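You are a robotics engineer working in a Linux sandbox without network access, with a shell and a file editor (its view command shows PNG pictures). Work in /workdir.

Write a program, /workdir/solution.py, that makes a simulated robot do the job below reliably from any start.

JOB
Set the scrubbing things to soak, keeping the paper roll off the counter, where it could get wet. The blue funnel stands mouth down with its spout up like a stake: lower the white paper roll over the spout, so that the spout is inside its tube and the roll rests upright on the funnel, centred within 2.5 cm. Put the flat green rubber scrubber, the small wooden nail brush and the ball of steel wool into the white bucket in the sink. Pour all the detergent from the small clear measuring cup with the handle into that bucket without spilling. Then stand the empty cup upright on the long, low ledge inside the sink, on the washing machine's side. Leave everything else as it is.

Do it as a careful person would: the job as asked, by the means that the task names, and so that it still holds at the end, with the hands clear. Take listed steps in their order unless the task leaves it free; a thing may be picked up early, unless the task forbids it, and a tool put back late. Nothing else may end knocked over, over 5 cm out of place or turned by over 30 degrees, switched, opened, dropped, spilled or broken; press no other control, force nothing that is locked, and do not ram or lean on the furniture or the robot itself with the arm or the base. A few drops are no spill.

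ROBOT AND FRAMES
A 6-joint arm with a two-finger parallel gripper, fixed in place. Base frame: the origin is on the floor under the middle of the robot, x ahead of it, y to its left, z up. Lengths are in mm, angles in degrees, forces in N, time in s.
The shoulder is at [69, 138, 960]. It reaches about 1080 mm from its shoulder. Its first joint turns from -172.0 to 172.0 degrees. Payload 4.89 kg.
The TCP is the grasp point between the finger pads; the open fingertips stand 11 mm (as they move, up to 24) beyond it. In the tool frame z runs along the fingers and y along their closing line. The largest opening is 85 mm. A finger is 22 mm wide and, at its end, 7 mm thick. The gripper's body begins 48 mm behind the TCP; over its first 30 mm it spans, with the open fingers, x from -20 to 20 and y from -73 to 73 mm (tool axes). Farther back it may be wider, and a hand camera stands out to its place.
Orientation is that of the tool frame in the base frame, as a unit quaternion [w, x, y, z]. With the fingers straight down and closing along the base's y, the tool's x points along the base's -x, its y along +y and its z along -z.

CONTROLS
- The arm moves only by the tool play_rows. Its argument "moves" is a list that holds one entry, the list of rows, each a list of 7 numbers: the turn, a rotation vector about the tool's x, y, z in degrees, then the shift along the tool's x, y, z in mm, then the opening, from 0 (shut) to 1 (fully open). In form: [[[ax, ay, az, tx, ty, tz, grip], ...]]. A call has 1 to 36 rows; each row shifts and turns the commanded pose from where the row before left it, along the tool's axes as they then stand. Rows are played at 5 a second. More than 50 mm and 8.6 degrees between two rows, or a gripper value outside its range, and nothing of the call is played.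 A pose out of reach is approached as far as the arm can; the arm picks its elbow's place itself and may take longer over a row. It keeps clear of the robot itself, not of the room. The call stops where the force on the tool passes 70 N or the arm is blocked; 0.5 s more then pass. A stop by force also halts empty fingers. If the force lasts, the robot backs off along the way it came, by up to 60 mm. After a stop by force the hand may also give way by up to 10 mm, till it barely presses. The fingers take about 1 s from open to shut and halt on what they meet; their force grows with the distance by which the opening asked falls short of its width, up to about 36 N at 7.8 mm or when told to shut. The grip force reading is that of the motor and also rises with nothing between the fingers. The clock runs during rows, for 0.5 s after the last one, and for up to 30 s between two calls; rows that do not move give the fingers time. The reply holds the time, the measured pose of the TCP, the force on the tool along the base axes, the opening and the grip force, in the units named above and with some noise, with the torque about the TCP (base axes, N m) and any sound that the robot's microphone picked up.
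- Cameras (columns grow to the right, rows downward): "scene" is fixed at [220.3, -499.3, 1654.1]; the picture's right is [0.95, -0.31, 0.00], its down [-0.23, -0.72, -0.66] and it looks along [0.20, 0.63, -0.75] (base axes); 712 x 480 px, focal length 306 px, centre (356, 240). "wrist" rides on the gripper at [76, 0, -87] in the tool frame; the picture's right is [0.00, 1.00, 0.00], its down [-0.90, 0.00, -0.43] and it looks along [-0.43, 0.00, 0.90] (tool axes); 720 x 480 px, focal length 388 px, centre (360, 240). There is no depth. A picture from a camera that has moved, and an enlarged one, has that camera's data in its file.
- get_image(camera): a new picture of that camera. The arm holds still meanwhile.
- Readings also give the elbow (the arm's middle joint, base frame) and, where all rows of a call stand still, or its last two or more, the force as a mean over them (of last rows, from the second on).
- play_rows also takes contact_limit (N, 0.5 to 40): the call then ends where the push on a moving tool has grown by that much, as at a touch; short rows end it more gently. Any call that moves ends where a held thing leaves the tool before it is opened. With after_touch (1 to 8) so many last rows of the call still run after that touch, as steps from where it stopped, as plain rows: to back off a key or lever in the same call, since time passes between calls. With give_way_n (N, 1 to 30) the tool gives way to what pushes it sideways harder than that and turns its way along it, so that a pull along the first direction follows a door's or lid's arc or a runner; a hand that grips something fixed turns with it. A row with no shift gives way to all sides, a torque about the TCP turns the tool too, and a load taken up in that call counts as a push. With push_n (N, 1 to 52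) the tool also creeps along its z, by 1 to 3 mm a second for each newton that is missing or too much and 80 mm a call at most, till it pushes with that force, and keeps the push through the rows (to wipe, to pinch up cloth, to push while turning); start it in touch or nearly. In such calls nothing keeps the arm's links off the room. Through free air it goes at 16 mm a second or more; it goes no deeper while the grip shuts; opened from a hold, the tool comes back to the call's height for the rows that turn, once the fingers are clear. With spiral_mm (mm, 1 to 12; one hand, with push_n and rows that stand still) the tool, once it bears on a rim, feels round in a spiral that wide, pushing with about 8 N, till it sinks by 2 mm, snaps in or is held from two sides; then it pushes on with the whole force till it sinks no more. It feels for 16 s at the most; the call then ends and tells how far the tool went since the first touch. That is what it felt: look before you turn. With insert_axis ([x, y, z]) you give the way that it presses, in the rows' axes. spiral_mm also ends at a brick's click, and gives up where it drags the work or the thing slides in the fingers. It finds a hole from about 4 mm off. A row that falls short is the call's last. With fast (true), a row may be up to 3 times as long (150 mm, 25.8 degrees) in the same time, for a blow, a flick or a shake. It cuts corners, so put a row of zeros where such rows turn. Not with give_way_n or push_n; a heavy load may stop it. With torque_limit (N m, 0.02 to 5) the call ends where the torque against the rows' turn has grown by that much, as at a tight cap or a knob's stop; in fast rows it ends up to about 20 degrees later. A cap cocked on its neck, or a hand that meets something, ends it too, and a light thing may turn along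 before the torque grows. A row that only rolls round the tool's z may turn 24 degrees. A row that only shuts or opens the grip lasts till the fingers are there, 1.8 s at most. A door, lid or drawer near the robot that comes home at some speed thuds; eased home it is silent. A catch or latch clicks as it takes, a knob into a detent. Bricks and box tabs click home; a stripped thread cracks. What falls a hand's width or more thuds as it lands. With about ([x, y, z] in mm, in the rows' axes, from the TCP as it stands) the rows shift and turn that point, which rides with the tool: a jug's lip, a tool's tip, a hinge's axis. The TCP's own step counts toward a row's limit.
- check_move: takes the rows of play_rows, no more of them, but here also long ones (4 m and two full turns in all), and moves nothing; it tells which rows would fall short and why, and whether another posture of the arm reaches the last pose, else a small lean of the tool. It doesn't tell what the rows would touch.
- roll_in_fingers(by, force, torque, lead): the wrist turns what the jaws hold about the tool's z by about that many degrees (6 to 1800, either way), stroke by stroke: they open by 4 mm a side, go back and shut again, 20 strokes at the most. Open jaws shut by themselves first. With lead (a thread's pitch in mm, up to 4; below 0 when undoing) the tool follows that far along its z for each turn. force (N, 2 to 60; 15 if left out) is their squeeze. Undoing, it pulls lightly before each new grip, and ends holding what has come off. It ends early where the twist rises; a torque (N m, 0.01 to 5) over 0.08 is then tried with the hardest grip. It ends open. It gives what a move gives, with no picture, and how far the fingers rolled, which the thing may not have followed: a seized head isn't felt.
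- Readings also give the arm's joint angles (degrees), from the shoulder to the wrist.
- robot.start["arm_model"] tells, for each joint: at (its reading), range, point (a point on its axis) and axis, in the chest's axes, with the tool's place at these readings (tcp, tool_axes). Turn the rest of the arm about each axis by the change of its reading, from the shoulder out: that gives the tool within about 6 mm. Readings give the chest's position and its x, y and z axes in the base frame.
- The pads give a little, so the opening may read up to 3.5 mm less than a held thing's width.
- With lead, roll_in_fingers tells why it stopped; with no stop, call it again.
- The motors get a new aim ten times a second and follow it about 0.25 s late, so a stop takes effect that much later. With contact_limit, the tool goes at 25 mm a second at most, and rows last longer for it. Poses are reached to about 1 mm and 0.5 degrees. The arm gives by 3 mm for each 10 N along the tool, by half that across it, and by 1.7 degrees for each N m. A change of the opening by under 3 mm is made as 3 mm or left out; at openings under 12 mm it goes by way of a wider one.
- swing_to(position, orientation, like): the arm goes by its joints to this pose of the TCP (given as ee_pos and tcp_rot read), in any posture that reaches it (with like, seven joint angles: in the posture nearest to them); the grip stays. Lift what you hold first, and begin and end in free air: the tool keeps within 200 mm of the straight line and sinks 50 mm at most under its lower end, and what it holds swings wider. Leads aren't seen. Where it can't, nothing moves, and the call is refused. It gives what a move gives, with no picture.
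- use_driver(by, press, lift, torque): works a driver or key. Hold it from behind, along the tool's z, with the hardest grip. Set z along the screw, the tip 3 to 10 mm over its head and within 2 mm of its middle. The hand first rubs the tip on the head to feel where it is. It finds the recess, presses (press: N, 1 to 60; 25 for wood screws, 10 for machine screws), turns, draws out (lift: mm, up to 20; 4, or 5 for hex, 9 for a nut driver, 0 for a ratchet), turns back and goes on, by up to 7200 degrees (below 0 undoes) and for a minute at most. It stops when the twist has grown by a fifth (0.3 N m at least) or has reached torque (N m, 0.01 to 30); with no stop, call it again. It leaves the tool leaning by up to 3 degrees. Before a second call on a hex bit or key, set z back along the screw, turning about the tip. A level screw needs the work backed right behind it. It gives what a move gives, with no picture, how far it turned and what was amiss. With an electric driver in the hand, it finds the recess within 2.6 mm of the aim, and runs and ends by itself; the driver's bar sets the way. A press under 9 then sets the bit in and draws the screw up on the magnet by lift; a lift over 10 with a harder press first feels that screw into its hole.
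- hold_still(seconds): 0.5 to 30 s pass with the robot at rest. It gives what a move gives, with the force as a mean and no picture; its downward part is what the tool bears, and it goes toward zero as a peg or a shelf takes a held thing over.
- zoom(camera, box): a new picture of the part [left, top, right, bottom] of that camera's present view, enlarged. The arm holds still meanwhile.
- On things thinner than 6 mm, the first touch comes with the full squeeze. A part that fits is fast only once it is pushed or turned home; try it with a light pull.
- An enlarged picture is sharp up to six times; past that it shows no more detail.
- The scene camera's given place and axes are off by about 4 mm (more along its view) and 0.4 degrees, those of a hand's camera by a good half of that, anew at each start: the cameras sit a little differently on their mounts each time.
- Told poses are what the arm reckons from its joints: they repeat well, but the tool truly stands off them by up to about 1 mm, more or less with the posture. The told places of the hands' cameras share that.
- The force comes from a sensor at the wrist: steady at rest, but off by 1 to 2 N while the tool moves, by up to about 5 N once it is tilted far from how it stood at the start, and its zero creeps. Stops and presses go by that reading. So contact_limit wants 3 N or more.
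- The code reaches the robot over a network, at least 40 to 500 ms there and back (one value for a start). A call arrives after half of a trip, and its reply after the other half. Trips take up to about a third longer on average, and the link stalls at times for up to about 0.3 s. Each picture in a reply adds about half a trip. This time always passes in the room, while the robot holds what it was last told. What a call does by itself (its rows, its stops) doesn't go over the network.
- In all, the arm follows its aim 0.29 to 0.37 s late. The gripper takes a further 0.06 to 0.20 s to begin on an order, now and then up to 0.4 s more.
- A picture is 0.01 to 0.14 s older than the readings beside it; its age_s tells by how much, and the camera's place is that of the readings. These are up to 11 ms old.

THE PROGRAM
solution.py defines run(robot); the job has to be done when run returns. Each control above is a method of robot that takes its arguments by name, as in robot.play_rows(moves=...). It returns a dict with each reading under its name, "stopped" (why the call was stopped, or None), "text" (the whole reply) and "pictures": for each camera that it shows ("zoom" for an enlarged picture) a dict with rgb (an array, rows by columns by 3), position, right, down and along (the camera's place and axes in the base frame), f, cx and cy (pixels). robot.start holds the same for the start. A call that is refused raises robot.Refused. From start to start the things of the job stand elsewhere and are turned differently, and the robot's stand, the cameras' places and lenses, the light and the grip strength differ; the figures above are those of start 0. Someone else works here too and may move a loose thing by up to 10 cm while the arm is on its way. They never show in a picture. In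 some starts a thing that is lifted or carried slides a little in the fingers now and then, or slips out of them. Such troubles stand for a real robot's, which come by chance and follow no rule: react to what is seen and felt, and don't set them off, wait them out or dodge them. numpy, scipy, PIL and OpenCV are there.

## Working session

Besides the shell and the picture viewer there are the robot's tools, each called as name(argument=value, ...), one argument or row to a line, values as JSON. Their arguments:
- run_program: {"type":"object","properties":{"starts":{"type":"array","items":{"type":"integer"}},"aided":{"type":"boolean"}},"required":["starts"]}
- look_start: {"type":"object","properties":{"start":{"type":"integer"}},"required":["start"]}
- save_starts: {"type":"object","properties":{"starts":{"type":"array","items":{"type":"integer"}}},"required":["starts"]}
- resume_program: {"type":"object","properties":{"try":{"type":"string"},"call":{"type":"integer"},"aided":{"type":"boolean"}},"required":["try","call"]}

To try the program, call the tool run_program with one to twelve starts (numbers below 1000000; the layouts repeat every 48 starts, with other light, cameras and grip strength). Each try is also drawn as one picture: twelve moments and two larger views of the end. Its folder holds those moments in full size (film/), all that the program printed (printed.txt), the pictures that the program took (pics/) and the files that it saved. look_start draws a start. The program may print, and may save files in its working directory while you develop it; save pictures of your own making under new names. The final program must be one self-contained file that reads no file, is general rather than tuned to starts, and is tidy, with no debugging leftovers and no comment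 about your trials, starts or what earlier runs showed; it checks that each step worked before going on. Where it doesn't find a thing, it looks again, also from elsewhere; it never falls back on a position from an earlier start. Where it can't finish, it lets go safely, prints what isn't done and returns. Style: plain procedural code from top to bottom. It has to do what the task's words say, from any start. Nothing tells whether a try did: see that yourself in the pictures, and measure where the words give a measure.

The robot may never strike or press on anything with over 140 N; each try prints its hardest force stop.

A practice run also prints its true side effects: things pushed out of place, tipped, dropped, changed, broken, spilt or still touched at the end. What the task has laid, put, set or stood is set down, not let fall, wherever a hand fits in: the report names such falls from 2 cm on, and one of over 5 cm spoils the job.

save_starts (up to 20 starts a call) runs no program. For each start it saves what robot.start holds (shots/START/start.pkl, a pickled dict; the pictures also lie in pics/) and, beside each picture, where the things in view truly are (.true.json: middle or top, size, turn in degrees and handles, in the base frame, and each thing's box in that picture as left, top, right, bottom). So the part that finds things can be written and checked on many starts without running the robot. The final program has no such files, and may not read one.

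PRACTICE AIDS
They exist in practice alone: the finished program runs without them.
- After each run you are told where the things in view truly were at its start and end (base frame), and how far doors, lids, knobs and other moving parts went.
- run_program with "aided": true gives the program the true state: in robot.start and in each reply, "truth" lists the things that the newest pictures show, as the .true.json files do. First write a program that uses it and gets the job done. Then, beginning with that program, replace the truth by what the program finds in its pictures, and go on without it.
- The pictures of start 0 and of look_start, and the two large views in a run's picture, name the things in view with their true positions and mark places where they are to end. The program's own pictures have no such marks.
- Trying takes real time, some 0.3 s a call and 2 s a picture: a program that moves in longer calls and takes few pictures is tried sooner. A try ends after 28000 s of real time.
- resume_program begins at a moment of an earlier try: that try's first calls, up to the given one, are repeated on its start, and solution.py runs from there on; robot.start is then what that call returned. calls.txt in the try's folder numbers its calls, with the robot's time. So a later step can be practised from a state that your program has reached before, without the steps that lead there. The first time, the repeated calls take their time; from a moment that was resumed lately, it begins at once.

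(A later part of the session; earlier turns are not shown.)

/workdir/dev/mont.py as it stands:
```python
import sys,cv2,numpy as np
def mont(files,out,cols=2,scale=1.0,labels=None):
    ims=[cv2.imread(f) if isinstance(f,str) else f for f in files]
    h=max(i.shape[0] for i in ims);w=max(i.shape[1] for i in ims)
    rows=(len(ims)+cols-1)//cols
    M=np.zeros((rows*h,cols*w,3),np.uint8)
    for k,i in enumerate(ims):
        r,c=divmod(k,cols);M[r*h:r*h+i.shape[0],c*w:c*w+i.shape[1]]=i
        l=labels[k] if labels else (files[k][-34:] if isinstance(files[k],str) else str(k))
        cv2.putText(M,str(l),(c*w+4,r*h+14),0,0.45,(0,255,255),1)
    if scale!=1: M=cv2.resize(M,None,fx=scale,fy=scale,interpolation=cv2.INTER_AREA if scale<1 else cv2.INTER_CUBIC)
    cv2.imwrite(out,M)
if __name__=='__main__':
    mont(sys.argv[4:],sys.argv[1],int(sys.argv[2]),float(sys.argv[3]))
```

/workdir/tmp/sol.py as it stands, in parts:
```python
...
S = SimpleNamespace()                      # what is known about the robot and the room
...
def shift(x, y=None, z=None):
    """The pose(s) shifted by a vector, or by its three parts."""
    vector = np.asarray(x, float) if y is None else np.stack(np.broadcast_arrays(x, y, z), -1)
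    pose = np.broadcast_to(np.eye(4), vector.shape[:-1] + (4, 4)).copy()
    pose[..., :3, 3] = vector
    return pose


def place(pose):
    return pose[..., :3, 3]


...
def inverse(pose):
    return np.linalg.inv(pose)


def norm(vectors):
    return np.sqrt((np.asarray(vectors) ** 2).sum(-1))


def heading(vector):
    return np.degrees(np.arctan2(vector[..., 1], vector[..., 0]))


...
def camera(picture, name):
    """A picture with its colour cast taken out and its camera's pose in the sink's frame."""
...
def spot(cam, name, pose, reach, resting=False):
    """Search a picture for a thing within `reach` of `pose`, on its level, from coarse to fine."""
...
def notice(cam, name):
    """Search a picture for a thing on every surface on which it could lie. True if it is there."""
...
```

```bash
cd /workdir && cat src/60_find.py; cat dev/mk.sh dev/ed.py
```

```text
# ---------------------------------------------------------------- finding the things

def rings(*sections):
    """Points on rounded oblongs (half length, half width, corner radius, height)."""
    return np.vstack([outline(*section)[0] for section in sections])


def discs(*sections):
    """Points on circles (radius, height)."""
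    return rings(*[(radius, radius, radius, z) for radius, z in sections])


SCRUBBER_RIM = [(-46, -29), (-41, -33), (46, -33), (48, -28), (45, 0), (40, 14), (33, 24), (22, 30.5), (8, 33),
                (-6, 32), (-20, 26), (-32, 14), (-42, -1), (-47, -14), (-48, -21)]
HANDLE_KNOTS = [point + discs((radius, -4), (radius, 4)) for point, radius in zip(HANDLE_LINE, (7, 13, 15, 16, 15, 13, 7))]

# What marks each thing in a picture, as convex pieces in its own frame; the turn after which the
# mark repeats; and the score from which it counts as found.
MARKS = {"roll": ([discs((TUBE_RADIUS, ROLL_HEIGHT))], 1, 0.76),
         "funnel": ([discs((57.5, 0), (57, 5), (9, 68)), discs((8.5, 66), (6, FUNNEL_HEIGHT))], 1, 0.6),
         "scrubber": ([np.array([(x, y, z) for x, y in SCRUBBER_RIM for z in (3, 11)], float)], 360, 0.6),
         "brush": ([rings((47.5, 18, 12, 17), (47.5, 18, 12, 29), (43, 14, 10, 34))], 180, 0.62),
         "tipped brush": ([rings((48, 18, 8, 5), (48, 18, 8, 31))], 180, 0.62),
         "wool": ([discs((25, 2), (35, 12), (35, 23), (25, 33))], 1, 0.48),
         "cup": ([rings((32.4, 19, 18, 18))], 180, 0.65),
         "bucket": ([np.vstack(pair) for pair in zip(HANDLE_KNOTS, HANDLE_KNOTS[1:])], 360, 0.45)}
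TRACED, TRACED_HELD = 0.56, 0.46           # the share of the roll's outline from which it counts as found


def ramp(values, low, high):
    return np.clip((values - low) / (high - low), 0, 1)


def likeness(name, flat):
    """How much each place of a top view, with a place to each mm, looks like the thing's mark."""
    red, green, blue = np.log(flat + 8).transpose(2, 0, 1)
    light = np.log(flat.mean(2) + 15)

    def blurred(image, mm):
        return cv2.GaussianBlur(image, (0, 0), mm)

    if name == "roll":                                       # the dark tube
        return ramp(cv2.dilate(blurred(light, 3), np.ones((60, 60))) - light, 0.35, 1.1)
    if name == "wool":                                       # a rougher grain than what is around
        grain = np.log(blurred(abs(blurred(light, 0.6) - blurred(light, 2)), 2) + 0.003)
        return ramp(grain - blurred(grain, 40), 0.1, 0.7)
    if name == "scrubber":                                   # yellowish green
        return ramp(green - blue, 0.2, 0.5) * ramp(green - red, 0.1, 0.3) * ramp(red - blue, -0.15, 0.05)
    if name == "bucket":                                     # the bluish green handle
        return ramp(green - red, 0.2, 0.5) * ramp(green - blue, 0.05, 0.2) * ramp(blue - red, 0, 0.15)
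    if name == "tipped brush":                               # wood, and the rough bristles next to it
        wood = likeness("brush", flat)
        return np.maximum(wood, likeness("wool", flat) * ramp(blurred(wood, 14), 0.02, 0.08))
    if name == "brush":                                      # wood
        return ramp(red - blue, 0.25, 0.6) * ramp(red - green, 0.08, 0.2)
    return ramp(blue - red, 0.28, 0.52) * ramp(blue - green, 0.1, 0.3)  # the funnel; the detergent in the cup


def silhouette(cam, pieces, pose, z, step, half):
    """The pieces at `pose` as the camera shows them on the level z, in a square about the pose."""
    mask, eye = np.zeros((2 * half + 1,) * 2, np.uint8), place(cam.pose)
    for piece in pieces:
        points = moved(pose, piece)
        flat = eye[:2] + (points[:, :2] - eye[:2]) * (eye[2] - z) / np.maximum(eye[2] - points[:, 2:], 20)
        cells = ((flat - place(pose)[:2]) / step + half)[:, ::-1]
        cv2.fillConvexPoly(mask, cv2.convexHull((16 * cells).round().astype(np.int32)), 1, shift=4)
    return mask


def could_rest(points):
    """Whether there is a surface at these points, with nothing fixed right above it."""
    return (room_distance(points - 3 * Z, SLABS) < 3) & (room_distance(points + 22 * Z, SLABS) > 13)


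def match(cam, name, pose, reach, step, yaws, resting=False):
    """The pose within `reach` of `pose`, turned by one of `yaws`, at which the thing's mark stands
    out best, and a score for how well it does (1 at most)."""
    pieces = MARKS[name][0]
    points = np.vstack(pieces)
    z, cells = pose[2, 3] + np.average(points[:, 2], weights=norm(points[:, :2]) ** 2), int(reach / step)
    half = int((norm(points[:, :2]).max() + np.ptp(points[:, 2]) + 16) / step)
    span = step * (cells + half) + (step - 1) / 2
    flat, _, seen = top_view(cam, z, place(pose)[:2] - span, place(pose)[:2] + span + 0.5, 1.0)
    evidence, seen = (cv2.resize(image.astype(np.float32), None, fx=1 / step, fy=1 / step, interpolation=cv2.INTER_AREA)
                      for image in (likeness(name, flat) * seen, seen))
    offsets = step * np.stack(grid(*[np.arange(-cells, cells + 1)] * 2, [0]), 1)
    allowed = could_rest(place(pose) + offsets) if resting else True
    best = pose, 0.0
    for yaw in yaws:
        inside = silhouette(cam, pieces, pose @ turn(Z, yaw), z, step, half)
        if name == "cup" and step < 4:                       # the detergent shows only through the mouth
            inside &= silhouette(cam, [rings((*CUP_MOUTH, 20, CUP_HEIGHT))], pose @ turn(Z, yaw), z, step, half)
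        around = (cv2.distanceTransform(1 - inside, cv2.DIST_L2, 5) < 12 / step) - inside
        means = [cv2.matchTemplate(evidence, part, cv2.TM_CCORR)
                 / np.maximum(cv2.matchTemplate(seen, part, cv2.TM_CCORR), max(0.75 * part.sum(), 400 / step ** 2))
                 for part in (inside.astype(np.float32), around.astype(np.float32))]
        score = (means[0] - means[1]).ravel() * allowed
        if score.max() > best[1]:
            best = shift(offsets[score.argmax()]) @ pose @ turn(Z, yaw), score.max()
    return best


def spot(cam, name, pose, reach, resting=False):
    """Search a picture for a thing within `reach` of `pose`, on its level, from coarse to fine."""
    period = MARKS[name][1]
    rough, hint = match(cam, name, pose, reach, 4, np.arange(0, period, 15), resting)
    if hint < 0.05:
        return rough, 0.0
    pose, _ = match(cam, name, rough, 30, 2, np.arange(0, period, 6))
    pose, score = match(cam, name, pose, 6, 1, np.arange(-8, 9) if period > 1 else [0])
    return pose, score * (0.8 if resting and not could_rest(place(pose)[None])[0] else 1)


def roll_edges(eye):
    """The edges that the roll shows to an eye in its own frame: points and their tangents."""
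    paper, tube = ROLL_RADIUS - 1, TUBE_RADIUS + 0.5
    half = np.degrees(np.arccos(min(paper / norm(eye[:2]), 1)))
    feet = paper * turn(Z, heading(eye) + np.array([half, -half]))[:, :3, 0]
    parts = [outline(r, r, r, z, count)[:2] for r, z, count in ((paper, ROLL_HEIGHT, 72), (tube, ROLL_HEIGHT, 36), (paper, 0, 48))]
    parts += [(foot + np.linspace(10, ROLL_HEIGHT - 3, 36)[:, None] * Z, np.tile(Z, (36, 1))) for foot in feet if half > 25]
    points, tangents = (np.vstack(part) for part in zip(*parts))
    shown = (points[:, :2] @ eye[:2] > paper ** 2 - 1) | (points[:, 2] == ROLL_HEIGHT) & (eye[2] > ROLL_HEIGHT + 15)
    return points[shown], tangents[shown]


def edge_maps(cam):
    """For each of 24 directions: the thin lines where the picture gets brighter that way, faintly too."""
    def streak(degrees, reach):
        ends = np.round(7 + reach * np.outer((1, -1), turn(Z, degrees)[:2, 0])).astype(int)
        return cv2.line(np.zeros((15, 15), np.uint8), *ends.tolist(), 1)

    gradient = np.stack(np.gradient(gaussian_filter(cam.light, 1.3))[::-1], -1)
    maps = []
    for degrees in np.arange(0, 360, 15.0):
        kernel = streak(degrees + 90, 6)
        across, along = (cv2.filter2D(gradient @ axis, -1, kernel / kernel.sum()) for axis in turn(Z, degrees)[:2, :2].T)
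        step = (across - abs(along) - abs(cv2.blur(across, (21, 21))) / 2) * (across >= cv2.dilate(across, streak(degrees, 3)))
        maps.append((ramp(step, 0.001, 0.008) + ramp(step, 0, 0.04)).astype(np.float32) / 2)
    return maps


def trace_roll(cam, pose, ranges, held=False):
    """The pose within `ranges` (three shifts, two tilts about the top) of `pose` at which the roll's
    outline best fits a wrist picture, and the share of it that lies on edges."""
    def varied(x):
        return pose @ shift(x[:, :3] + ROLL_HEIGHT * Z) @ turn(X, x[:, 3]) @ turn(Y, x[:, 4]) @ shift(-ROLL_HEIGHT * Z)

    def shown(x):                                            # a held roll is squashed along the closing line
        return S.pose @ (np.eye(4) - np.diag([0, 1, 0, 0]) * held * (ROLL_SQUASH + x[:, 5, None, None])) @ inverse(S.pose) @ varied(x)

    points, tangents = roll_edges(place(inverse(pose) @ cam.pose))
    either_way = np.where(norm(points[:, :2]) > 40, 1, -0.5)                  # only the tube is sure to be darker
    random, edges, ranges = np.random.default_rng(0), edge_maps(cam), np.r_[ranges, 0.02]
    x = random.triangular(-ranges, 0, ranges, (12000, 6))
    for blur, spread in ((6, 0.16), (4.5, 0.12), (3.5, 0.08), (2.5, 0.05), (2, 0.03), (1.5, 0.015), (1.5, 0)):
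        maps, poses = 2.5 * blur * np.array([cv2.GaussianBlur(image, (0, 0), blur) for image in edges]), shown(x)
        pixels = project(cam, moved(poses, points))
        outward = (heading(project(cam, moved(poses, points + 0.1 * tangents)) - pixels) / 15).round().astype(int) + 6
        seen = in_frame(cam, pixels)
        column, row = np.moveaxis(pixels * seen[..., None], -1, 0).astype(int)
        fits = maps[outward % 24, row, column] + either_way * maps[(outward + 12) % 24, row, column]
        score = (np.minimum(fits, 1) * seen).sum(1)
        best = x[np.argsort(-score)[:60]]
        x = (np.repeat(best, 40, 0) + spread * ranges * random.normal(size=(2400, 6))).clip(-ranges, ranges)
    return varied(best)[0], score.max() / max(seen[score.argmax()].sum(), 0.5 * len(points))


def keep(name, pose):
    """Note a thing's pose; of two that look alike, the one nearer to what was known."""
    flipped = MARKS[name][1] == 180 and pose[:3, 0] @ S.things.get(name, pose)[:3, 0] < 0
    S.things[name] = pose @ turn(Z, 180.0 * flipped)
    if name == "roll":
        S.things.pop("unseen", None)


def roll_is_seated():
    """Whether the roll was last known to be on the funnel."""
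    return all(name in S.things for name in ("roll", "funnel")) and S.things["roll"][2, 3] > SEAT - 20


def notice(cam, name):
    """Search a picture for a thing on every surface on which it could lie. True if it is there."""
    seated = name == "roll" and roll_is_seated()
    if name == "roll" and name in S.things:
        pose, share = trace_roll(cam, S.things[name], (14, 14, 4, 8, 8))
        log("trace", share, place(pose) - place(S.things[name]), tilt(pose))
        if share > TRACED:
            keep(name, pose if seated else shift(moved(pose, [ROLL_HEIGHT * Z])[0] - ROLL_HEIGHT * Z))
            return True
    if name == "bucket":
        found = [spot(cam, name, shift(*SINK_MIDDLE, 0), 200)]
    else:
        levels = (COUNTER,) if name in ("roll", "funnel") else (COUNTER, SINK_RIM, LEDGE, SINK_FLOOR)
        found = [spot(cam, name, shift(*SINK_MIDDLE, level), 460, True) for level in levels]
    if name == "brush":
        found += [spot(cam, "tipped brush", pose, 20, True) for pose, score in found if 0.25 < score < 0.7]
    if seated:                                               # there it can only lean about its foot
        foot = shift(*place(S.things["funnel"])[:2], SEAT)
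        pose, score = spot(cam, name, foot, 60)
        found.append((foot @ turn(np.cross(Z, place(pose - foot)), np.degrees(1 / ROLL_HEIGHT)), score))

    def belief(pose, score):                                 # likelier where it was, less likely down in the sink
        stayed = name in S.things and norm(place(pose) - place(S.things[name])) < 6
        return score + 0.15 * stayed - 0.08 * (0 < pose[2, 3] < COUNTER)

    best = max(found, key=lambda pair: belief(*pair))
    if belief(*best) > MARKS[name][2]:
        keep(name, best[0])
    return belief(*best) > MARKS[name][2]


def notice_changes(cam, besides):
    """Note the other things that a picture shows to have been moved. True if there are any."""
    changed = False
    for name in S.things.keys() & {"funnel", "scrubber", "brush", "wool", "cup"} - S.placed - {besides}:
        if in_view(cam, moved(S.things[name], np.vstack(MARKS[name][0]))).mean() > 0.9:
            pose, score = spot(cam, name, S.things[name], 120, True)
            if score > MARKS[name][2] + 0.05 and norm(place(pose) - place(S.things[name])) > 12:
                keep(name, pose)
                changed = True
    return changed


def look_down_on(point):
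    """A wrist picture of the place around a point, from as nearly above it as the arm can get."""
    x, y, z = point
    inward = np.r_[SINK_MIDDLE - [x + 120, y], 0] / max(norm(SINK_MIDDLE - [x + 120, y]), 150)
    eyes = [(x, y, max(z, SINK_RIM) + height) + aside * inward for aside in (0, 45, 100, 170) for height in (250, 320)]
    return look_at(patch((x - 85, y - 85), (x + 85, y + 85), z), eyes)


def look_into_bucket():
    x, y, _ = place(S.things.get("bucket", shift(*SINK_MIDDLE, 0)))
    return look_at(patch((x - 190, y - 200), (x + 190, y + 200), BUCKET_RIM),
                   [(x + aside, y, z) for z in (1350, 1300) for aside in (-20, -100)])


def find(name):
    """Look for a thing where it was last seen, and then over all the counter and the sink."""
    top = SLABS[name][-1][4] * Z if name in SLABS else 100 * Z
    points = list(np.stack(grid((-130, 70, 260), (-150, 50, 300, 610), [COUNTER]), 1))
    last = [place(S.things[name])] if name in S.things and name != "bucket" else []
    points.sort(key=lambda point: norm(point - (last + [place(S.pose)])[0]))
    for point in [None] * (name == "bucket") + last + points:
        with suppress(NoWay):
            cam = look_into_bucket() if point is None else look_down_on(point + top)
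            notice_changes(cam, name)
            if notice(cam, name):
                return
    raise Trouble("the %s is nowhere to be seen" % name)


def has_moved(name):
    """Whether the scene camera shows a thing far from its known place; it is then noted there."""
    pose, score = spot(snap("scene"), name, S.things[name], 120)
    away = score > MARKS[name][2] + 0.1 and norm(place(pose) - place(S.things[name])) > 22
    if away:
        keep(name, pose)
    return away


def survey():
    """Look over both sides of the sink and into it, to place it exactly and to see what is where."""
    views = {("roll", "funnel"): lambda: look_at(patch((-240, -215), (370, -20), SINK_RIM), [
                 (x, y, z) for z in (1450, 1400) for x, y in ((0, -60), (-80, -40), (-150, 0))]),
             ("bucket",): look_into_bucket,
             ("scrubber", "brush", "wool", "cup"): lambda: look_at(patch((-240, 450), (370, 685), SINK_RIM), [
                 (x, y, z) for z in (1380, 1320) for x, y in ((40, 520), (-40, 480), (-120, 440))])}
    for names, view in views.items():
        with suppress(NoWay):
            cam = view()
            calibrate(cam)
            move_sink(sink_offset(cam), [cam])
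            for name in names:
                notice(cam, name)
    scene = snap("scene")
    S.lens["scene"] = S.lens["scene"] @ inverse(scene.pose) @ inverse(sink_offset(scene)) @ scene.pose
    for name in [name for names in views for name in names if name not in S.things]:
        find(name)
#!/bin/bash
# build solution.py from the parts, with an optional test ending
cd /workdir; cat src/[0-9]*.py $1 > solution.py; python3 -m py_compile solution.py && wc -l solution.py
def edit(p,*pairs):
    p='/workdir/src/'+p; s=open(p).read()
    for a,b in pairs:
        assert s.count(a)==1,(p,a,s.count(a)); s=s.replace(a,b)
    open(p,'w').write(s)
```

```bash
cd /workdir && ls runs | tail -20; cat runs/047_start9/printed.txt; echo ------; cat runs/047_start21/printed.txt; cat dev/calls.py
```

```text
044_start30
044_start5
044_start9
045_start30
045_start51
045_start54
045_start57
045_start60
045_start63
045_start66
045_start9
046_start9
047_start0
047_start21
047_start33
047_start60
047_start69
047_start72
047_start81
047_start9
  . trace 0.79 [-9 -7 -1] 3.0
  . trace 0.78 [ 0 -3  0] 0.19
  . held 0.61 [ 0 -5 -1  1 -1 -1] 1.0
  .    true tilt 1 errs [1 1 0] [ 1 -1 -1] lean 35
  . held 0.64 [10 -1 -4  1  0 -4] 3.0
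  .    true tilt 3 errs [-8  0  1] [-2  0 -2] lean 35
  . roll touch 9.0 0.0 0.0
  . trace 0.77 [ 7 -4  0] 4.0
  . roll off [ 7 -3 55] 4.0
  .    true tilt 4 errs [-1  1 -1] lean 35
  . trace 0.8 [ 1 -1  0] 4.0
trouble: a move was cut short: the arm did not get there
  . trace 0.88 [-2 -2  0] 0.74
  . SLID scrubber [ 9 10 -2] 27 26.0
  . scrubber touch -5.0 limit 18
  . scrubber in bucket 0.93 [ -5   5 -17]
  . brush touch -3.0 limit 24
  . brush in bucket 0.92 [ -5   1 -23]
  . wool touch -3.0 limit 12
  . wool in bucket 0.57 [ -1  -1 -22]
trouble: the hand cannot be set on the cup
trouble: the hand cannot be set on the cup
  . turned -55.0 135.0 80.0 -0.5 4.0
  . would fall short: row 2 (row 2: joint 3 at its end (1 is at the shoulder); short by 1.0 mm and 3.0 degrees; another posture of the arm reaches the last pose)
  . MOVED cup [215 601 957] [185 580 957]
  . cup grip -0.26 40.0
  . cup left 0.0
  . cup touch -3.0 limit 30
  . MOVED cup [ 34 328 866] [  0   9 871]
  . cup stands 0.74 0.75 0.74
------
  . trace 0.86 [-6  0  1] 2.0
  . trace 0.75 [ 2 -1  1] 0.49
  . held 0.51 [ 2 12 -3  1 -3 -4] 4.0
  .    true tilt 2 errs [ 0 -2  3] [2 3 0] lean 45
  . held 0.47 [0 1 0 0 1 0] 0.99
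  .    true tilt 3 errs [2 3 0] [ 3  3 -1] lean 45
  . miss 69.0
  . roll touch 5.0 0.0 11.0
  . trace 0.75 [  0 -14   2] 5.0
  . roll off [-1 -2 57] 5.0
  .    true tilt 5 errs [ 2 -1  1] lean 45
  . trace 0.73 [1 0 0] 4.0
trouble: a move was cut short: the arm did not get there
  . trace 0.85 [-1  1  1] 1.0
trouble: the hand cannot be set on the scrubber
  . SLID scrubber [-2  8 -1] 8 8.0
  . scrubber touch -3.0 limit 22
  . scrubber in bucket 0.95 [ 1  4 -7]
  . brush touch -4.0 limit 20
  . brush in bucket 0.93 [ 5  0 -9]
  . SLID wool [-5  0 -7] 11 11.0
  . wool touch -2.0 limit 30
  . wool in bucket 0.61 [ 0  1 -8]
  . turned -73.0 153.0 98.0 -0.87 3.0
  . cup grip -0.0 40.0
  . cup left 0.0
  . cup touch -4.0 limit 30
  . cup stands 0.65 0.64 0.67
import sys
L=[l.split() for l in open(f'/workdir/runs/{sys.argv[1]}/calls.txt') if l[0].isdigit()]
a,b=int(sys.argv[2]),int(sys.argv[3])
print(' '.join('%s:%s@%.0f'%(l[0],l[3][0],float(l[1])) for l in L if a<=int(l[0])<=b))
```

```bash
cd /workdir && head -c 1500 runs/047_start9/calls.txt; echo; python3 dev/calls.py 047_start9 0 400; ls runs/047_start9 runs/047_start9/pics | head -80
```

```text
1 1.3 s check_move
2 5.4 s play_rows
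3 5.5 s get_image
4 6.8 s check_move
5 9.7 s play_rows
6 9.9 s get_image
7 11.8 s check_move
8 19.9 s play_rows
9 20.0 s get_image
10 27.7 s get_image
11 28.1 s check_move
12 32.7 s play_rows
13 32.9 s get_image
14 33.8 s check_move
15 39.7 s play_rows
16 45.5 s play_rows
17 45.7 s get_image
18 47.2 s check_move
19 54.1 s play_rows
20 54.2 s get_image
21 57.3 s play_rows
22 59.1 s play_rows
23 62.8 s play_rows
24 65.0 s play_rows
25 68.2 s play_rows
26 68.4 s get_image
27 70.3 s check_move
28 77.1 s play_rows
29 77.3 s get_image
30 77.7 s get_image
31 80.7 s play_rows
32 85.4 s play_rows
33 90.3 s play_rows
34 91.5 s hold_still
35 93.0 s play_rows
36 94.3 s play_rows
37 96.9 s play_rows
38 98.6 s play_rows
39 98.8 s get_image
40 100.5 s check_move
41 104.4 s play_rows
42 104.6 s get_image
43 107.6 s play_rows
44 109.5 s play_rows
45 113.2 s play_rows
46 114.6 s play_rows
47 116.7 s play_rows
48 117.9 s play_rows
49 119.8 s play_rows
50 121.3 s play_rows
51 122.7 s play_rows
52 124.0 s play_rows
53 125.5 s play_rows
54 126.1 s check_move
55 131.2 s play_rows
56 131.4 s get_image
57 133.4 s check_move
58 137.8 s play_rows
59 138.0 s get_image
60 140.5 s check_move
61 146.4 s play_rows
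62 146.6 s get_image
63 150.0 s play_rows
64 151.8 s play_rows
65 155.5 s play_rows
66 157.9 s play_rows
67 160.5 s play_rows
68 162.0 s check_move
69 167.5 s play_rows
70 167.7 s get_image
71 172.7 s play_rows
72 179.7 s play_rows
73 180.9 s hold_still
74 182.
1:c@1 2:p@5 3:g@6 4:c@7 5:p@10 6:g@10 7:c@12 8:p@20 9:g@20 10:g@28 11:c@28 12:p@33 13:g@33 14:c@34 15:p@40 16:p@46 17:g@46 18:c@47 19:p@54 20:g@54 21:p@57 22:p@59 23:p@63 24:p@65 25:p@68 26:g@68 27:c@70 28:p@77 29:g@77 30:g@78 31:p@81 32:p@85 33:p@90 34:h@92 35:p@93 36:p@94 37:p@97 38:p@99 39:g@99 40:c@100 41:p@104 42:g@105 43:p@108 44:p@110 45:p@113 46:p@115 47:p@117 48:p@118 49:p@120 50:p@121 51:p@123 52:p@124 53:p@126 54:c@126 55:p@131 56:g@131 57:c@133 58:p@138 59:g@138 60:c@140 61:p@146 62:g@147 63:p@150 64:p@152 65:p@156 66:p@158 67:p@160 68:c@162 69:p@168 70:g@168 71:p@173 72:p@180 73:h@181 74:p@182 75:p@186 76:p@188 77:c@188 78:p@191 79:g@191 80:c@193 81:p@199 82:g@199 83:c@202 84:p@208 85:g@208 86:p@211 87:p@213 88:p@217 89:p@218 90:p@221 91:c@223 92:p@226 93:g@226 94:p@231 95:p@238 96:h@239 97:p@241 98:p@245 99:p@246 100:c@246 101:p@249 102:g@249 103:c@251 104:p@256 105:g@256 106:c@259 107:p@263 108:g@263 109:p@266 110:p@268 111:p@271 112:p@273 113:p@276 114:c@278 115:p@281 116:g@282 117:p@287 118:p@294 119:h@295 120:p@297 121:p@301 122:p@302 123:c@302 124:p@306 125:g@307 126:c@308 127:p@312 128:g@312 129:c@316 130:p@319 131:g@319 132:c@321 133:p@323 134:g@323 135:c@325 136:p@327 137:g@327 138:c@329 139:p@331 140:g@332 141:c@333 142:p@336 143:g@336 144:c@337 145:p@340 146:g@340 147:p@342 148:p@345 149:c@345 150:p@348 151:g@348 152:c@352 153:p@355 154:g@356 155:c@357 156:p@359 157:g@359 158:c@361 159:p@364 160:g@364 161:c@366 162:p@369 163:g@369 164:c@371 165:p@374 166:g@374 167:c@376 168:p@379 169:g@379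 170:c@380 171:p@383 172:g@384 173:c@385 174:p@388 175:g@389 176:c@390 177:p@393 178:g@394 179:c@395 180:p@398 181:g@398 182:p@401 183:p@404 184:c@404 185:p@407 186:g@407 187:c@412 188:p@418 189:p@425 190:g@425 191:p@428 192:p@430 193:p@433 194:p@436 195:p@440 196:p@441 197:p@444 198:p@445 199:p@447 200:c@450 201:c@450 202:p@455 203:g@455 204:c@458 205:p@464 206:p@470 207:g@471 208:p@474 209:p@476 210:p@479 211:p@482 212:p@484 213:c@485 214:p@491 215:p@497 216:g@497 217:p@505 218:p@511 219:h@518 220:p@523 221:p@527 222:g@527 223:c@528 224:p@533 225:p@535 226:p@542 227:h@543 228:p@544 229:p@548 230:p@550 231:c@550 232:p@552 233:g@552 234:c@552 235:p@557
runs/047_start9:
calls.txt
film
film.png
pics
printed.txt
roll1.pkl
roll2.pkl
roll3.pkl
solution.py

runs/047_start9/pics:
000_scene.json
000_scene.png
000_wrist.json
000_wrist.png
004_wrist.json
004_wrist.png
007_wrist.json
007_wrist.png
012_wrist.json
012_wrist.png
013_scene.json
013_scene.png
017_wrist.json
017_wrist.png
023_wrist.json
023_wrist.png
027_wrist.json
027_wrist.png
035_wrist.json
035_wrist.png
040_scene.json
040_scene.png
041_wrist.json
041_wrist.png
053_wrist.json
053_wrist.png
057_wrist.json
057_wrist.png
074_wrist.json
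074_wrist.png
078_wrist.json
078_wrist.png
082_wrist.json
082_wrist.png
092_scene.json
092_scene.png
103_wrist.json
103_wrist.png
106_wrist.json
106_wrist.png
110_wrist.json
110_wrist.png
120_scene.json
120_scene.png
130_wrist.json
130_wrist.png
134_wrist.json
134_wrist.png
137_wrist.json
137_wrist.png
146_scene.json
146_scene.png
156_wrist.json
156_wrist.png
159_wrist.json
159_wrist.png
163_wrist.json
163_wrist.png
166_wrist.json
166_wrist.png
169_wrist.json
169_wrist.png
172_wrist.json
172_wrist.png
176_wrist.json
176_wrist.png
179_wrist.json
179_wrist.png
```

```bash
cd /workdir && cat dev/x_cup.py; echo ----; cat dev/x_roll.py; echo ----; cat dev/off.py | head -60; echo ---; cat dev/pics.py; ls runs/047_start9/pics | tail -50 | grep png | tr '\n' ' '
```

```text
def run(robot):
    start = dict(robot.start); r = robot.hold_still(seconds=0.5); start.update(r)
    import json
    start["pictures"] = {n: robot.get_image(camera=n)["pictures"][n] for n in ("scene", "wrist")}
    start["arm_model"] = {"point": [[60, 0, 0]]}
    robot.start = start
    get_bearings(robot)
    attempt(survey2)
    global play
    old = play
    def play(poses, **o):
        r = old(poses, **o)
        if S.held == "cup":
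            t = robot.get_image(camera="scene")["truth"]; t = t["things"] if isinstance(t, dict) else t
            for k in t:
                if k["name"] == "measuring cup":
                    c = moved(inverse(S.sink), [k["centre"]])[0]; e = S.pose @ inverse(S.grip)
                    log("cup in tool", moved(inverse(S.pose), [c])[0], "exp", moved(inverse(S.grip), [43 * Z])[0], "tilt", k["tilt"], tilt(e), "w", S.width, r["grasp_force"], "closing", S.grip[:3, 1] * 100, "lean", 180 - tilt(S.grip))
        return r
    print(attempt(pour), attempt(stand_cup))


def survey2():
    cam = look_into_bucket(); calibrate(cam); move_sink(sink_offset(cam), [cam]); notice(cam, "bucket")
    S.things["cup"] = shift(220, 590, COUNTER); S.things.pop("unseen"); S.things["berth"] = shift(40, -160, SEAT)
----


def run(robot):
    get_bearings(robot)
    attempt(survey)
    print(attempt(stand_roll))
----
import sys,glob,types,json,pickle,os,time
sys.path.insert(0,'/workdir/dev')
import numpy as np, cv2
from mont import mont
np.set_printoptions(suppress=True,precision=1,linewidth=160)
def source(): return ''.join(open(f).read() for f in sorted(glob.glob('/workdir/src/[0-9]*.py')))
_t='/workdir/tmp/sol%d.tmp'%os.getpid(); open(_t,'w').write(source()); os.replace(_t,'/workdir/tmp/sol.py'); sys.path.insert(0,'/workdir/tmp')
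from sol import *
import sol
NAMES={'kitchen roll':'roll','funnel':'funnel','silicone scrubber':'scrubber','bucket':'bucket','nail brush':'brush','steel scourer':'wool','measuring cup':'cup'}
def truth(s):
    d={}
    for c in ('scene','wrist'):
        for t in json.load(open(f'/workdir/shots/{s}/pics/000_{c}.true.json'))['things']: d[t['name']]=t
    return d
def start(s): return pickle.load(open(f'/workdir/shots/{s}/start.pkl','rb'))
def true_sink(s):
    l=truth(s)['sink ledge']; return shift(*l['top'][:2],0)@turn(Z,l['yaw']+90)
def true_things(s):
    K=true_sink(s);out={}
    for n,t in truth(s).items():
        if n in NAMES:
            P=inverse(K)@shift(*t['centre'][:2],0 if n=='bucket' else t['foot_top_z'][0])@turn(Z,t['yaw'])
            if n=='funnel': P=P@shift(-10,0,0)
            if n=='silicone scrubber': P=shift(278,494,928)@turn(Z,156)
            out[NAMES[n]]=P
    return out
def setup(s):
    S.failed=[]
    S.sink=true_sink(s); S.arm=inverse(S.sink)@shift(60,0,960); S.things=true_things(s)
---
import sys,glob,cv2,os
from mont import mont
fs=sorted(glob.glob(f'/workdir/runs/{sys.argv[1]}/pics/*.png')); a,b=int(sys.argv[2]),int(sys.argv[3])
fs=fs[a:b]; print([os.path.basename(f)[:-4] for f in fs])
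mont([cv2.resize(cv2.imread(f),(720,480)) for f in fs],'/workdir/tmp/m.png',int(sys.argv[4]) if len(sys.argv)>4 else 3,float(sys.argv[5]) if len(sys.argv)>5 else .65)
159_wrist.png 163_wrist.png 166_wrist.png 169_wrist.png 172_wrist.png 176_wrist.png 179_wrist.png 184_wrist.png 188_wrist.png 191_wrist.png 194_wrist.png 197_wrist.png 201_wrist.png 204_wrist.png 207_wrist.png 210_wrist.png 214_wrist.png 217_wrist.png 222_wrist.png 227_wrist.png 241_wrist.png 246_wrist.png 256_scene.png 263_wrist.png 274_wrist.png 
```

```bash
cd /workdir/dev && ls ../runs/047_start9/pics/*.png | nl | sed -n 24,42p | awk '{print $1,$2}' | sed 's#../runs/047_start9/pics/##' | tr '\n' ' '; OMP_NUM_THREADS=1 python3 pics.py 047_start9 25 37 4 0.5
```

```text
24 134_wrist.png 25 137_wrist.png 26 146_scene.png 27 156_wrist.png 28 159_wrist.png 29 163_wrist.png 30 166_wrist.png 31 169_wrist.png 32 172_wrist.png 33 176_wrist.png 34 179_wrist.png 35 184_wrist.png 36 188_wrist.png 37 191_wrist.png 38 194_wrist.png 39 197_wrist.png 40 201_wrist.png 41 204_wrist.png 42 207_wrist.png ['146_scene', '156_wrist', '159_wrist', '163_wrist', '166_wrist', '169_wrist', '172_wrist', '176_wrist', '179_wrist', '184_wrist', '188_wrist', '191_wrist']
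```

View /workdir/tmp/m.png

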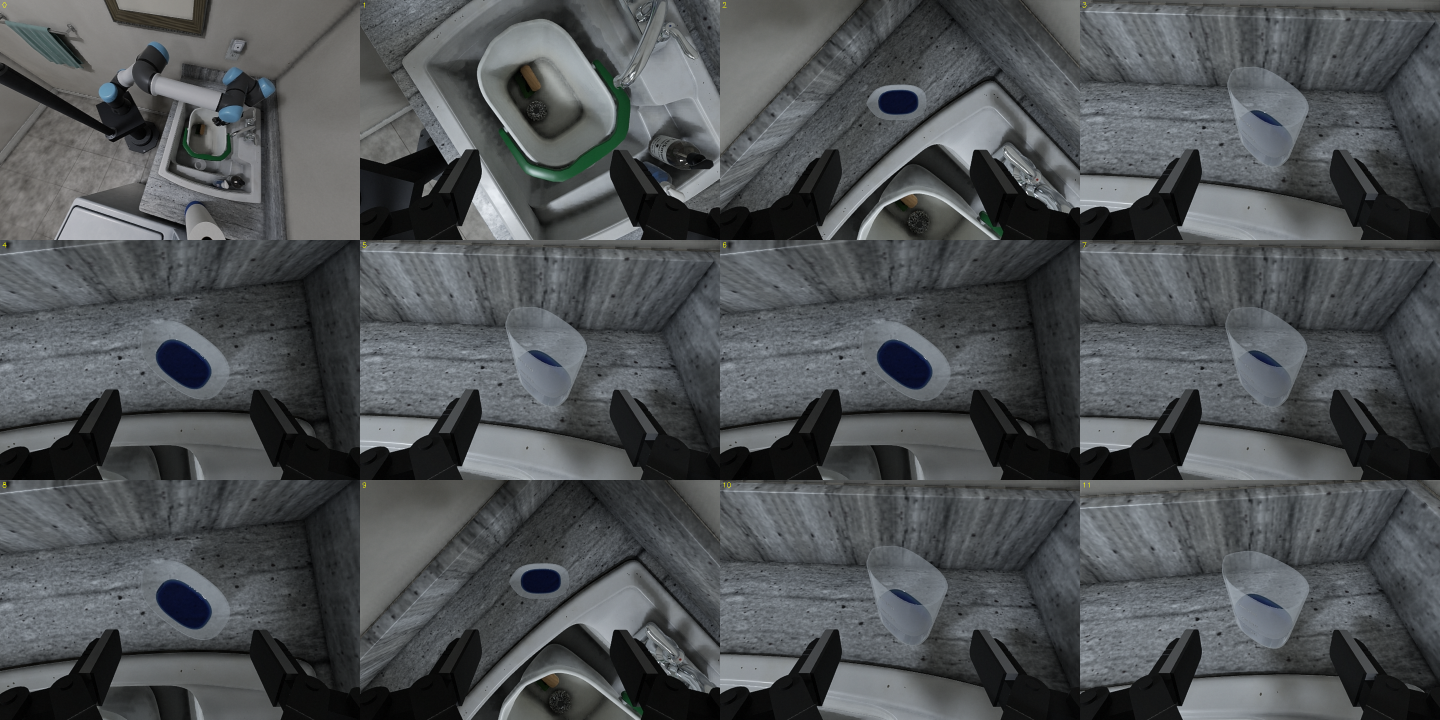

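```bash
cd /workdir/dev && cat ../runs/047_start9/pics/163_wrist.json | head -c 700; echo; cat > t36.py <<'E'
from off import *
def load(run,n):
    j=json.load(open(f'/workdir/runs/{run}/pics/{n}.json')); im=cv2.imread(f'/workdir/runs/{run}/pics/{n}.png')[...,::-1]
    return j,im
if __name__=='__main__':
    run=sys.argv[1]
    _,_,S.sink,S.lens,*_=pickle.load(open(f'/workdir/runs/{run}/roll1.pkl','rb'))
    S.arm=inverse(S.sink)@shift(60,0,960); S.things={}; S.placed=set()
    for n in sys.argv[2:]:
        j,im=load(run,n+'_wrist'); print(j.keys()); break
E
OMP_NUM_THREADS=1 python3 t36.py 047_start9 163
```

```text
{"position": [780.3, -520.3, 1113.6], "right": [0.7426, -0.6697, -0.0013], "down": [-0.55, -0.6087, -0.5719], "along": [0.3821, 0.4254, -0.8204], "f": 387.5, "cx": 360.0, "cy": 240.0, "age_s": 0.034}
dict_keys(['position', 'right', 'down', 'along', 'f', 'cx', 'cy', 'age_s'])
```

```bash
cd /workdir/dev && cat > t36.py <<'E'
from off import *
def load(run,n):
    j=json.load(open(f'/workdir/runs/{run}/pics/{n}.json')); j['rgb']=cv2.imread(f'/workdir/runs/{run}/pics/{n}.png')[...,::-1]
    return camera(j,n.split('_')[1])
def prep(run):
    _,_,S.sink,S.lens,*_=pickle.load(open(f'/workdir/runs/{run}/roll1.pkl','rb'))
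    S.arm=inverse(S.sink)@shift(60,0,960); S.things={}; S.placed=set()
if __name__=='__main__':
    run,name=sys.argv[1:3]; prep(run)
    for n in sys.argv[3:]:
        cam=load(run,n+'_wrist'); ok=notice(cam,name); P=S.things[name]; v=place(cam.pose)-place(P)
        print(n,ok,place(P),round(heading(P[:3,0])),'elev',round(np.degrees(np.arctan2(v[2],norm(v[:2])))),'from',round(heading(v)),'score',round(spot(cam,name,P,10)[1],2))
E
OMP_NUM_THREADS=1 python3 t36.py 047_start9 cup 159 163 166 169 172 176 179 184 188 191 194 197 201 204 207 210 214 217 222 227; ls ../runs/047_start21/pics/*wrist.png | sed 's#.*/##' | tr '\n' ' '
```

```text
159 True [214.  599.3 914. ] 138 elev 90 from 16 score 0.95
163 True [216.  604.3 914. ] 128 elev 61 from -90 score 0.62
166 True [215.  600.3 914. ] 138 elev 87 from -114 score 0.97
169 True [215.  605.3 914. ] 128 elev 61 from -89 score 0.72
172 True [215.  600.3 914. ] 138 elev 87 from -116 score 0.97
176 True [215.  605.3 914. ] 128 elev 61 from -89 score 0.71
179 True [215.  600.3 914. ] 138 elev 87 from -112 score 0.97
184 True [214.  599.3 914. ] 138 elev 90 from 126 score 0.96
188 True [216.  604.3 914. ] 128 elev 61 from -90 score 0.63
191 False [216.  604.3 914. ] 128 elev 62 from -99 score 0.49
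194 True [214.  599.3 914. ] 138 elev 89 from 73 score 0.95
197 False [214.  599.3 914. ] 138 elev 62 from -89 score 0.66
201 True [214.  599.3 914. ] 138 elev 90 from -165 score 0.95
204 False [214.  599.3 914. ] 138 elev 62 from -89 score 0.64
207 True [214.  599.3 914. ] 138 elev 90 from -61 score 0.95
210 False [214.  599.3 914. ] 138 elev 62 from -89 score 0.62
214 True [214.  599.3 914. ] 138 elev 90 from -162 score 0.95
217 True [216.  604.3 914. ] 128 elev 61 from -90 score 0.65
222 True [214.  599.3 914. ] 138 elev 89 from 89 score 0.95
227 True [211.  600.3 914. ] 135 elev 78 from -9 score 0.95
000_wrist.png 004_wrist.png 007_wrist.png 012_wrist.png 016_wrist.png 020_wrist.png 023_wrist.png 028_wrist.png 036_wrist.png 042_wrist.png 059_wrist.png 063_wrist.png 080_wrist.png 083_wrist.png 088_wrist.png 092_wrist.png 096_wrist.png 100_wrist.png 104_wrist.png 108_wrist.png 113_wrist.png 117_wrist.png 121_wrist.png 140_wrist.png 144_wrist.png 147_wrist.png 166_wrist.png 169_wrist.png 173_wrist.png 192_wrist.png 195_wrist.png 198_wrist.png 201_wrist.png 213_wrist.png 217_wrist.png 234_wrist.png 247_wrist.png 
```

```bash
cd /workdir/dev && cat t35.py; cat dry.py; ls ../shots | tr '\n' ' '; OMP_NUM_THREADS=1 python3 t36.py 047_start21 scrubber 007 012 083 088 092 096 100 104 108 113 117 121;  OMP_NUM_THREADS=1 python3 pics.py 047_start21 16 28 4 0.5
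```

```text
import sys
args=sys.argv[1:]; sys.argv=['dry.py','0']
exec(open('dry.py').read())
L=[]
sol.log=lambda *a: L.append(' '.join(str(round(float(x),2 if abs(x)<1.01 else None)) if not isinstance(x,str) else x for x in a)) if a[0] in('turned','cup grip') else None
_g=sol.grasp
def grasp(name,*a):
    TRACK['name']=name; return _g(name,*a)
sol.grasp=grasp
for s in map(int,args[1:]):
    t=time.time(); setup(s); st=start(s); S.robot=SimpleNamespace(Refused=Refused); S.opening=S.width=OPEN; S.held=S.load=None; S.placed=set(); S.poured=False
    S.lens={'wrist':np.eye(4)}; note(st); S.mount=inverse(S.pose)@camera(st['pictures']['wrist'],'wrist').pose; TRACK['rows']=0
    T=S.things; T['berth']=T['roll']=shift(*place(T['funnel'])[:2],SEAT)
    for n in SCRUBBING: T.pop(n)
    T['cup']=T['cup']@turn(Z,float(args[0])); L.clear()
    look_into_bucket(); out=io.StringIO()
    with contextlib.redirect_stdout(out): ok=attempt(pour),attempt(stand_cup)
    print(s,all(ok),round(time.time()-t),'; '.join(L),out.getvalue().replace('\n','; '),flush=True)
"""planning only: python3 dry.py seed start..."""
from off import *
import io,contextlib
seed=int(sys.argv[1])
class Refused(Exception): pass
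TRACK={}
def play(poses,**o):
    S.pose=poses[-1].copy(); TRACK['rows']+=len(poses); return {'stopped':None}
def feel(goal,limit=4,step=4):
    if S.held:
        for p in leg(S.pose,goal)[1:] if 0 else between(S.pose,goal,np.linspace(0,1,60)):
            S.pose=p
            low=moved(p,S.load[:,:3]); floor=SEAT+2 if S.held=='roll' and norm(low.mean(0)[:2]-place(S.things['funnel'])[:2])<30 else None
            if floor and low[:,2].min()<floor or not floor and room_distance(low,SLABS).min()<2: return True
        return False
    S.pose=goal; return S.opening==0
def set_opening(o):
    S.opening=float(np.clip(o,0,OPEN)); S.width=S.opening if o>0 else SQUEEZED.get(TRACK['name'],0)+ (0 if TRACK['name']!='cup' else 0); return S.width
_take=sol.take
def take(name,*a):
    TRACK['name']=name; r=_take(name,*a)
    if name=='cup': S.width=cup_width(S.grip[:3,1])-4
    return r
def draw_out(name):
    _draw(name); pose=S.things[name]; S.things[name]=shift(*(place(S.pose)[:2]-place(pose)[:2]),0)@pose; print('drawn')
_draw=sol.draw_out
def find(name):
    top = SLABS[name][-1][4] * Z
    try: look_down_on(place(S.things[name])+top)
    except NoWay: print('cannot look at',name)
def stands():
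    look_down_on(place(S.things['cup'])+86*Z); return True
for k,v in dict(play=play,feel=feel,set_opening=set_opening,take=take,draw_out=draw_out,pause=lambda s:None,arm_agrees=lambda p:True,snap=lambda *a:None,
    notice=lambda *a:True,notice_changes=lambda *a:False,has_moved=lambda n:False,find=find,cup_stands=stands,log=lambda *a:None,log_truth=lambda *a:None,
    trace_roll=lambda cam,pose,*a,**k:(pose@shift(5*Z),1.0),
    spot=lambda cam,name,pose,*a:(pose,0.0 if name=='cup' else 1.0)).items(): setattr(sol,k,v)
def scatter(rng):
    for name in rng.permutation(['funnel','roll','scrubber','brush','wool','cup'])[:3]:
        for _ in range(60):
            a=rng.uniform(0,7); P=shift(*(rng.uniform(40,100)*np.array([np.cos(a),np.sin(a)])),0)@S.things[name]@turn(Z,rng.uniform(-20,20))
            b=moved(P,body_balls(name)[:,:3]); foot=b[b[:,2]<P[2,3]+3]
            if room_distance(b+5*Z,(name,)).min()>4 and (room_distance(foot-5*Z,SLABS)<3).mean()>.7: S.things[name]=P; break
for s in map(int,sys.argv[2:]):
    t=time.time(); setup(s); st=start(s); S.robot=SimpleNamespace(Refused=Refused); S.opening=S.width=OPEN; S.held=S.load=None; S.placed=set(); S.poured=False
    S.lens={'wrist':np.eye(4)}; note(st); S.mount=inverse(S.pose)@camera(st['pictures']['wrist'],'wrist').pose; TRACK['rows']=0
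    if seed: scatter(np.random.default_rng(seed*100+s))
    start_things=dict(S.things)
    out=io.StringIO()
    with contextlib.redirect_stdout(out):
        look_into_bucket()
        for st in ((stand_roll,),(soak,'scrubber'),(soak,'brush'),(soak,'wool'),(pour,),(stand_cup,)):
            if not attempt(*st): print('FAILED',st[0].__name__,*st[1:],place(start_things[st[1] if st[1:] else 'roll' if st[0] is stand_roll else 'cup']))
    txt=out.getvalue().replace('trouble: ','').strip().replace('\n','; ')
    print(seed,s,'rows',TRACK['rows'],'cpu',round(time.time()-t),txt,flush=True)
0 1 10 11 12 13 14 15 16 17 18 19 2 20 21 22 23 24 25 26 27 28 29 3 30 31 32 33 34 35 4 5 6 7 8 9 ['083_wrist', '088_wrist', '092_wrist', '096_wrist', '100_wrist', '104_wrist', '108_wrist', '113_wrist', '117_wrist', '121_wrist', '130_scene', '140_wrist']Traceback (most recent call last):
  File "/workdir/dev/t36.py", line 11, in <module>
    cam=load(run,n+'_wrist'); ok=notice(cam,name); P=S.things[name]; v=place(cam.pose)-place(P)
                                                     ~~~~~~~~^^^^^^
KeyError: 'scrubber'
```

View /workdir/tmp/m.png

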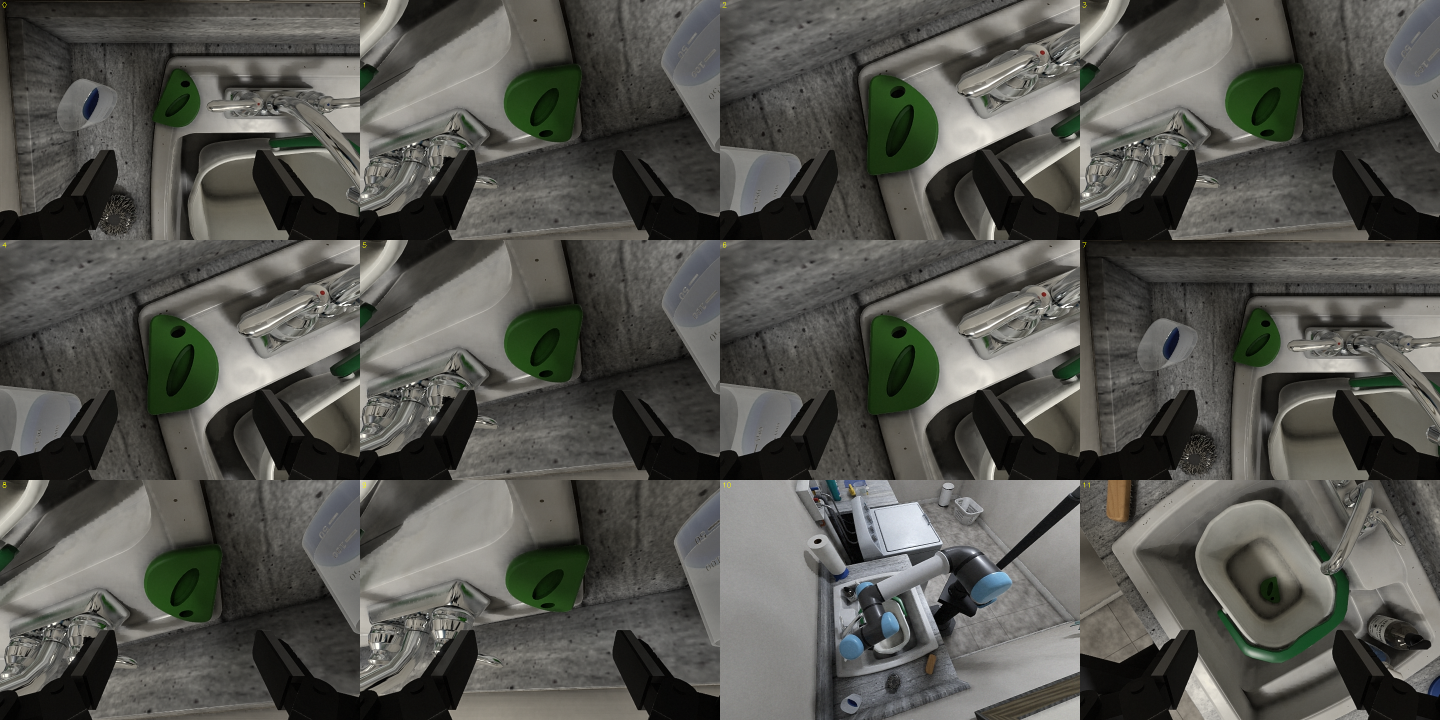

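```bash
cd /workdir/dev && OMP_NUM_THREADS=1 python3 t36.py 047_start21 scrubber 083 088 092 096 100 104 108 113 117 121
```

```text
083 True [277.  498.3 928. ] 155 elev 90 from -21 score 0.96
088 True [280.  494.3 928. ] 156 elev 45 from 155 score 0.97
092 True [277.  498.3 928. ] 155 elev 81 from 152 score 0.96
096 True [280.  494.3 928. ] 156 elev 45 from 155 score 0.97
100 True [277.  498.3 928. ] 155 elev 81 from 149 score 0.96
104 True [280.  494.3 928. ] 157 elev 45 from 156 score 0.97
108 True [277.  498.3 928. ] 155 elev 81 from 152 score 0.96
113 True [277.  498.3 928. ] 155 elev 90 from 88 score 0.96
117 True [280.  494.3 928. ] 156 elev 45 from 155 score 0.97
121 True [281.  494.3 928. ] 156 elev 34 from 158 score 0.96
```

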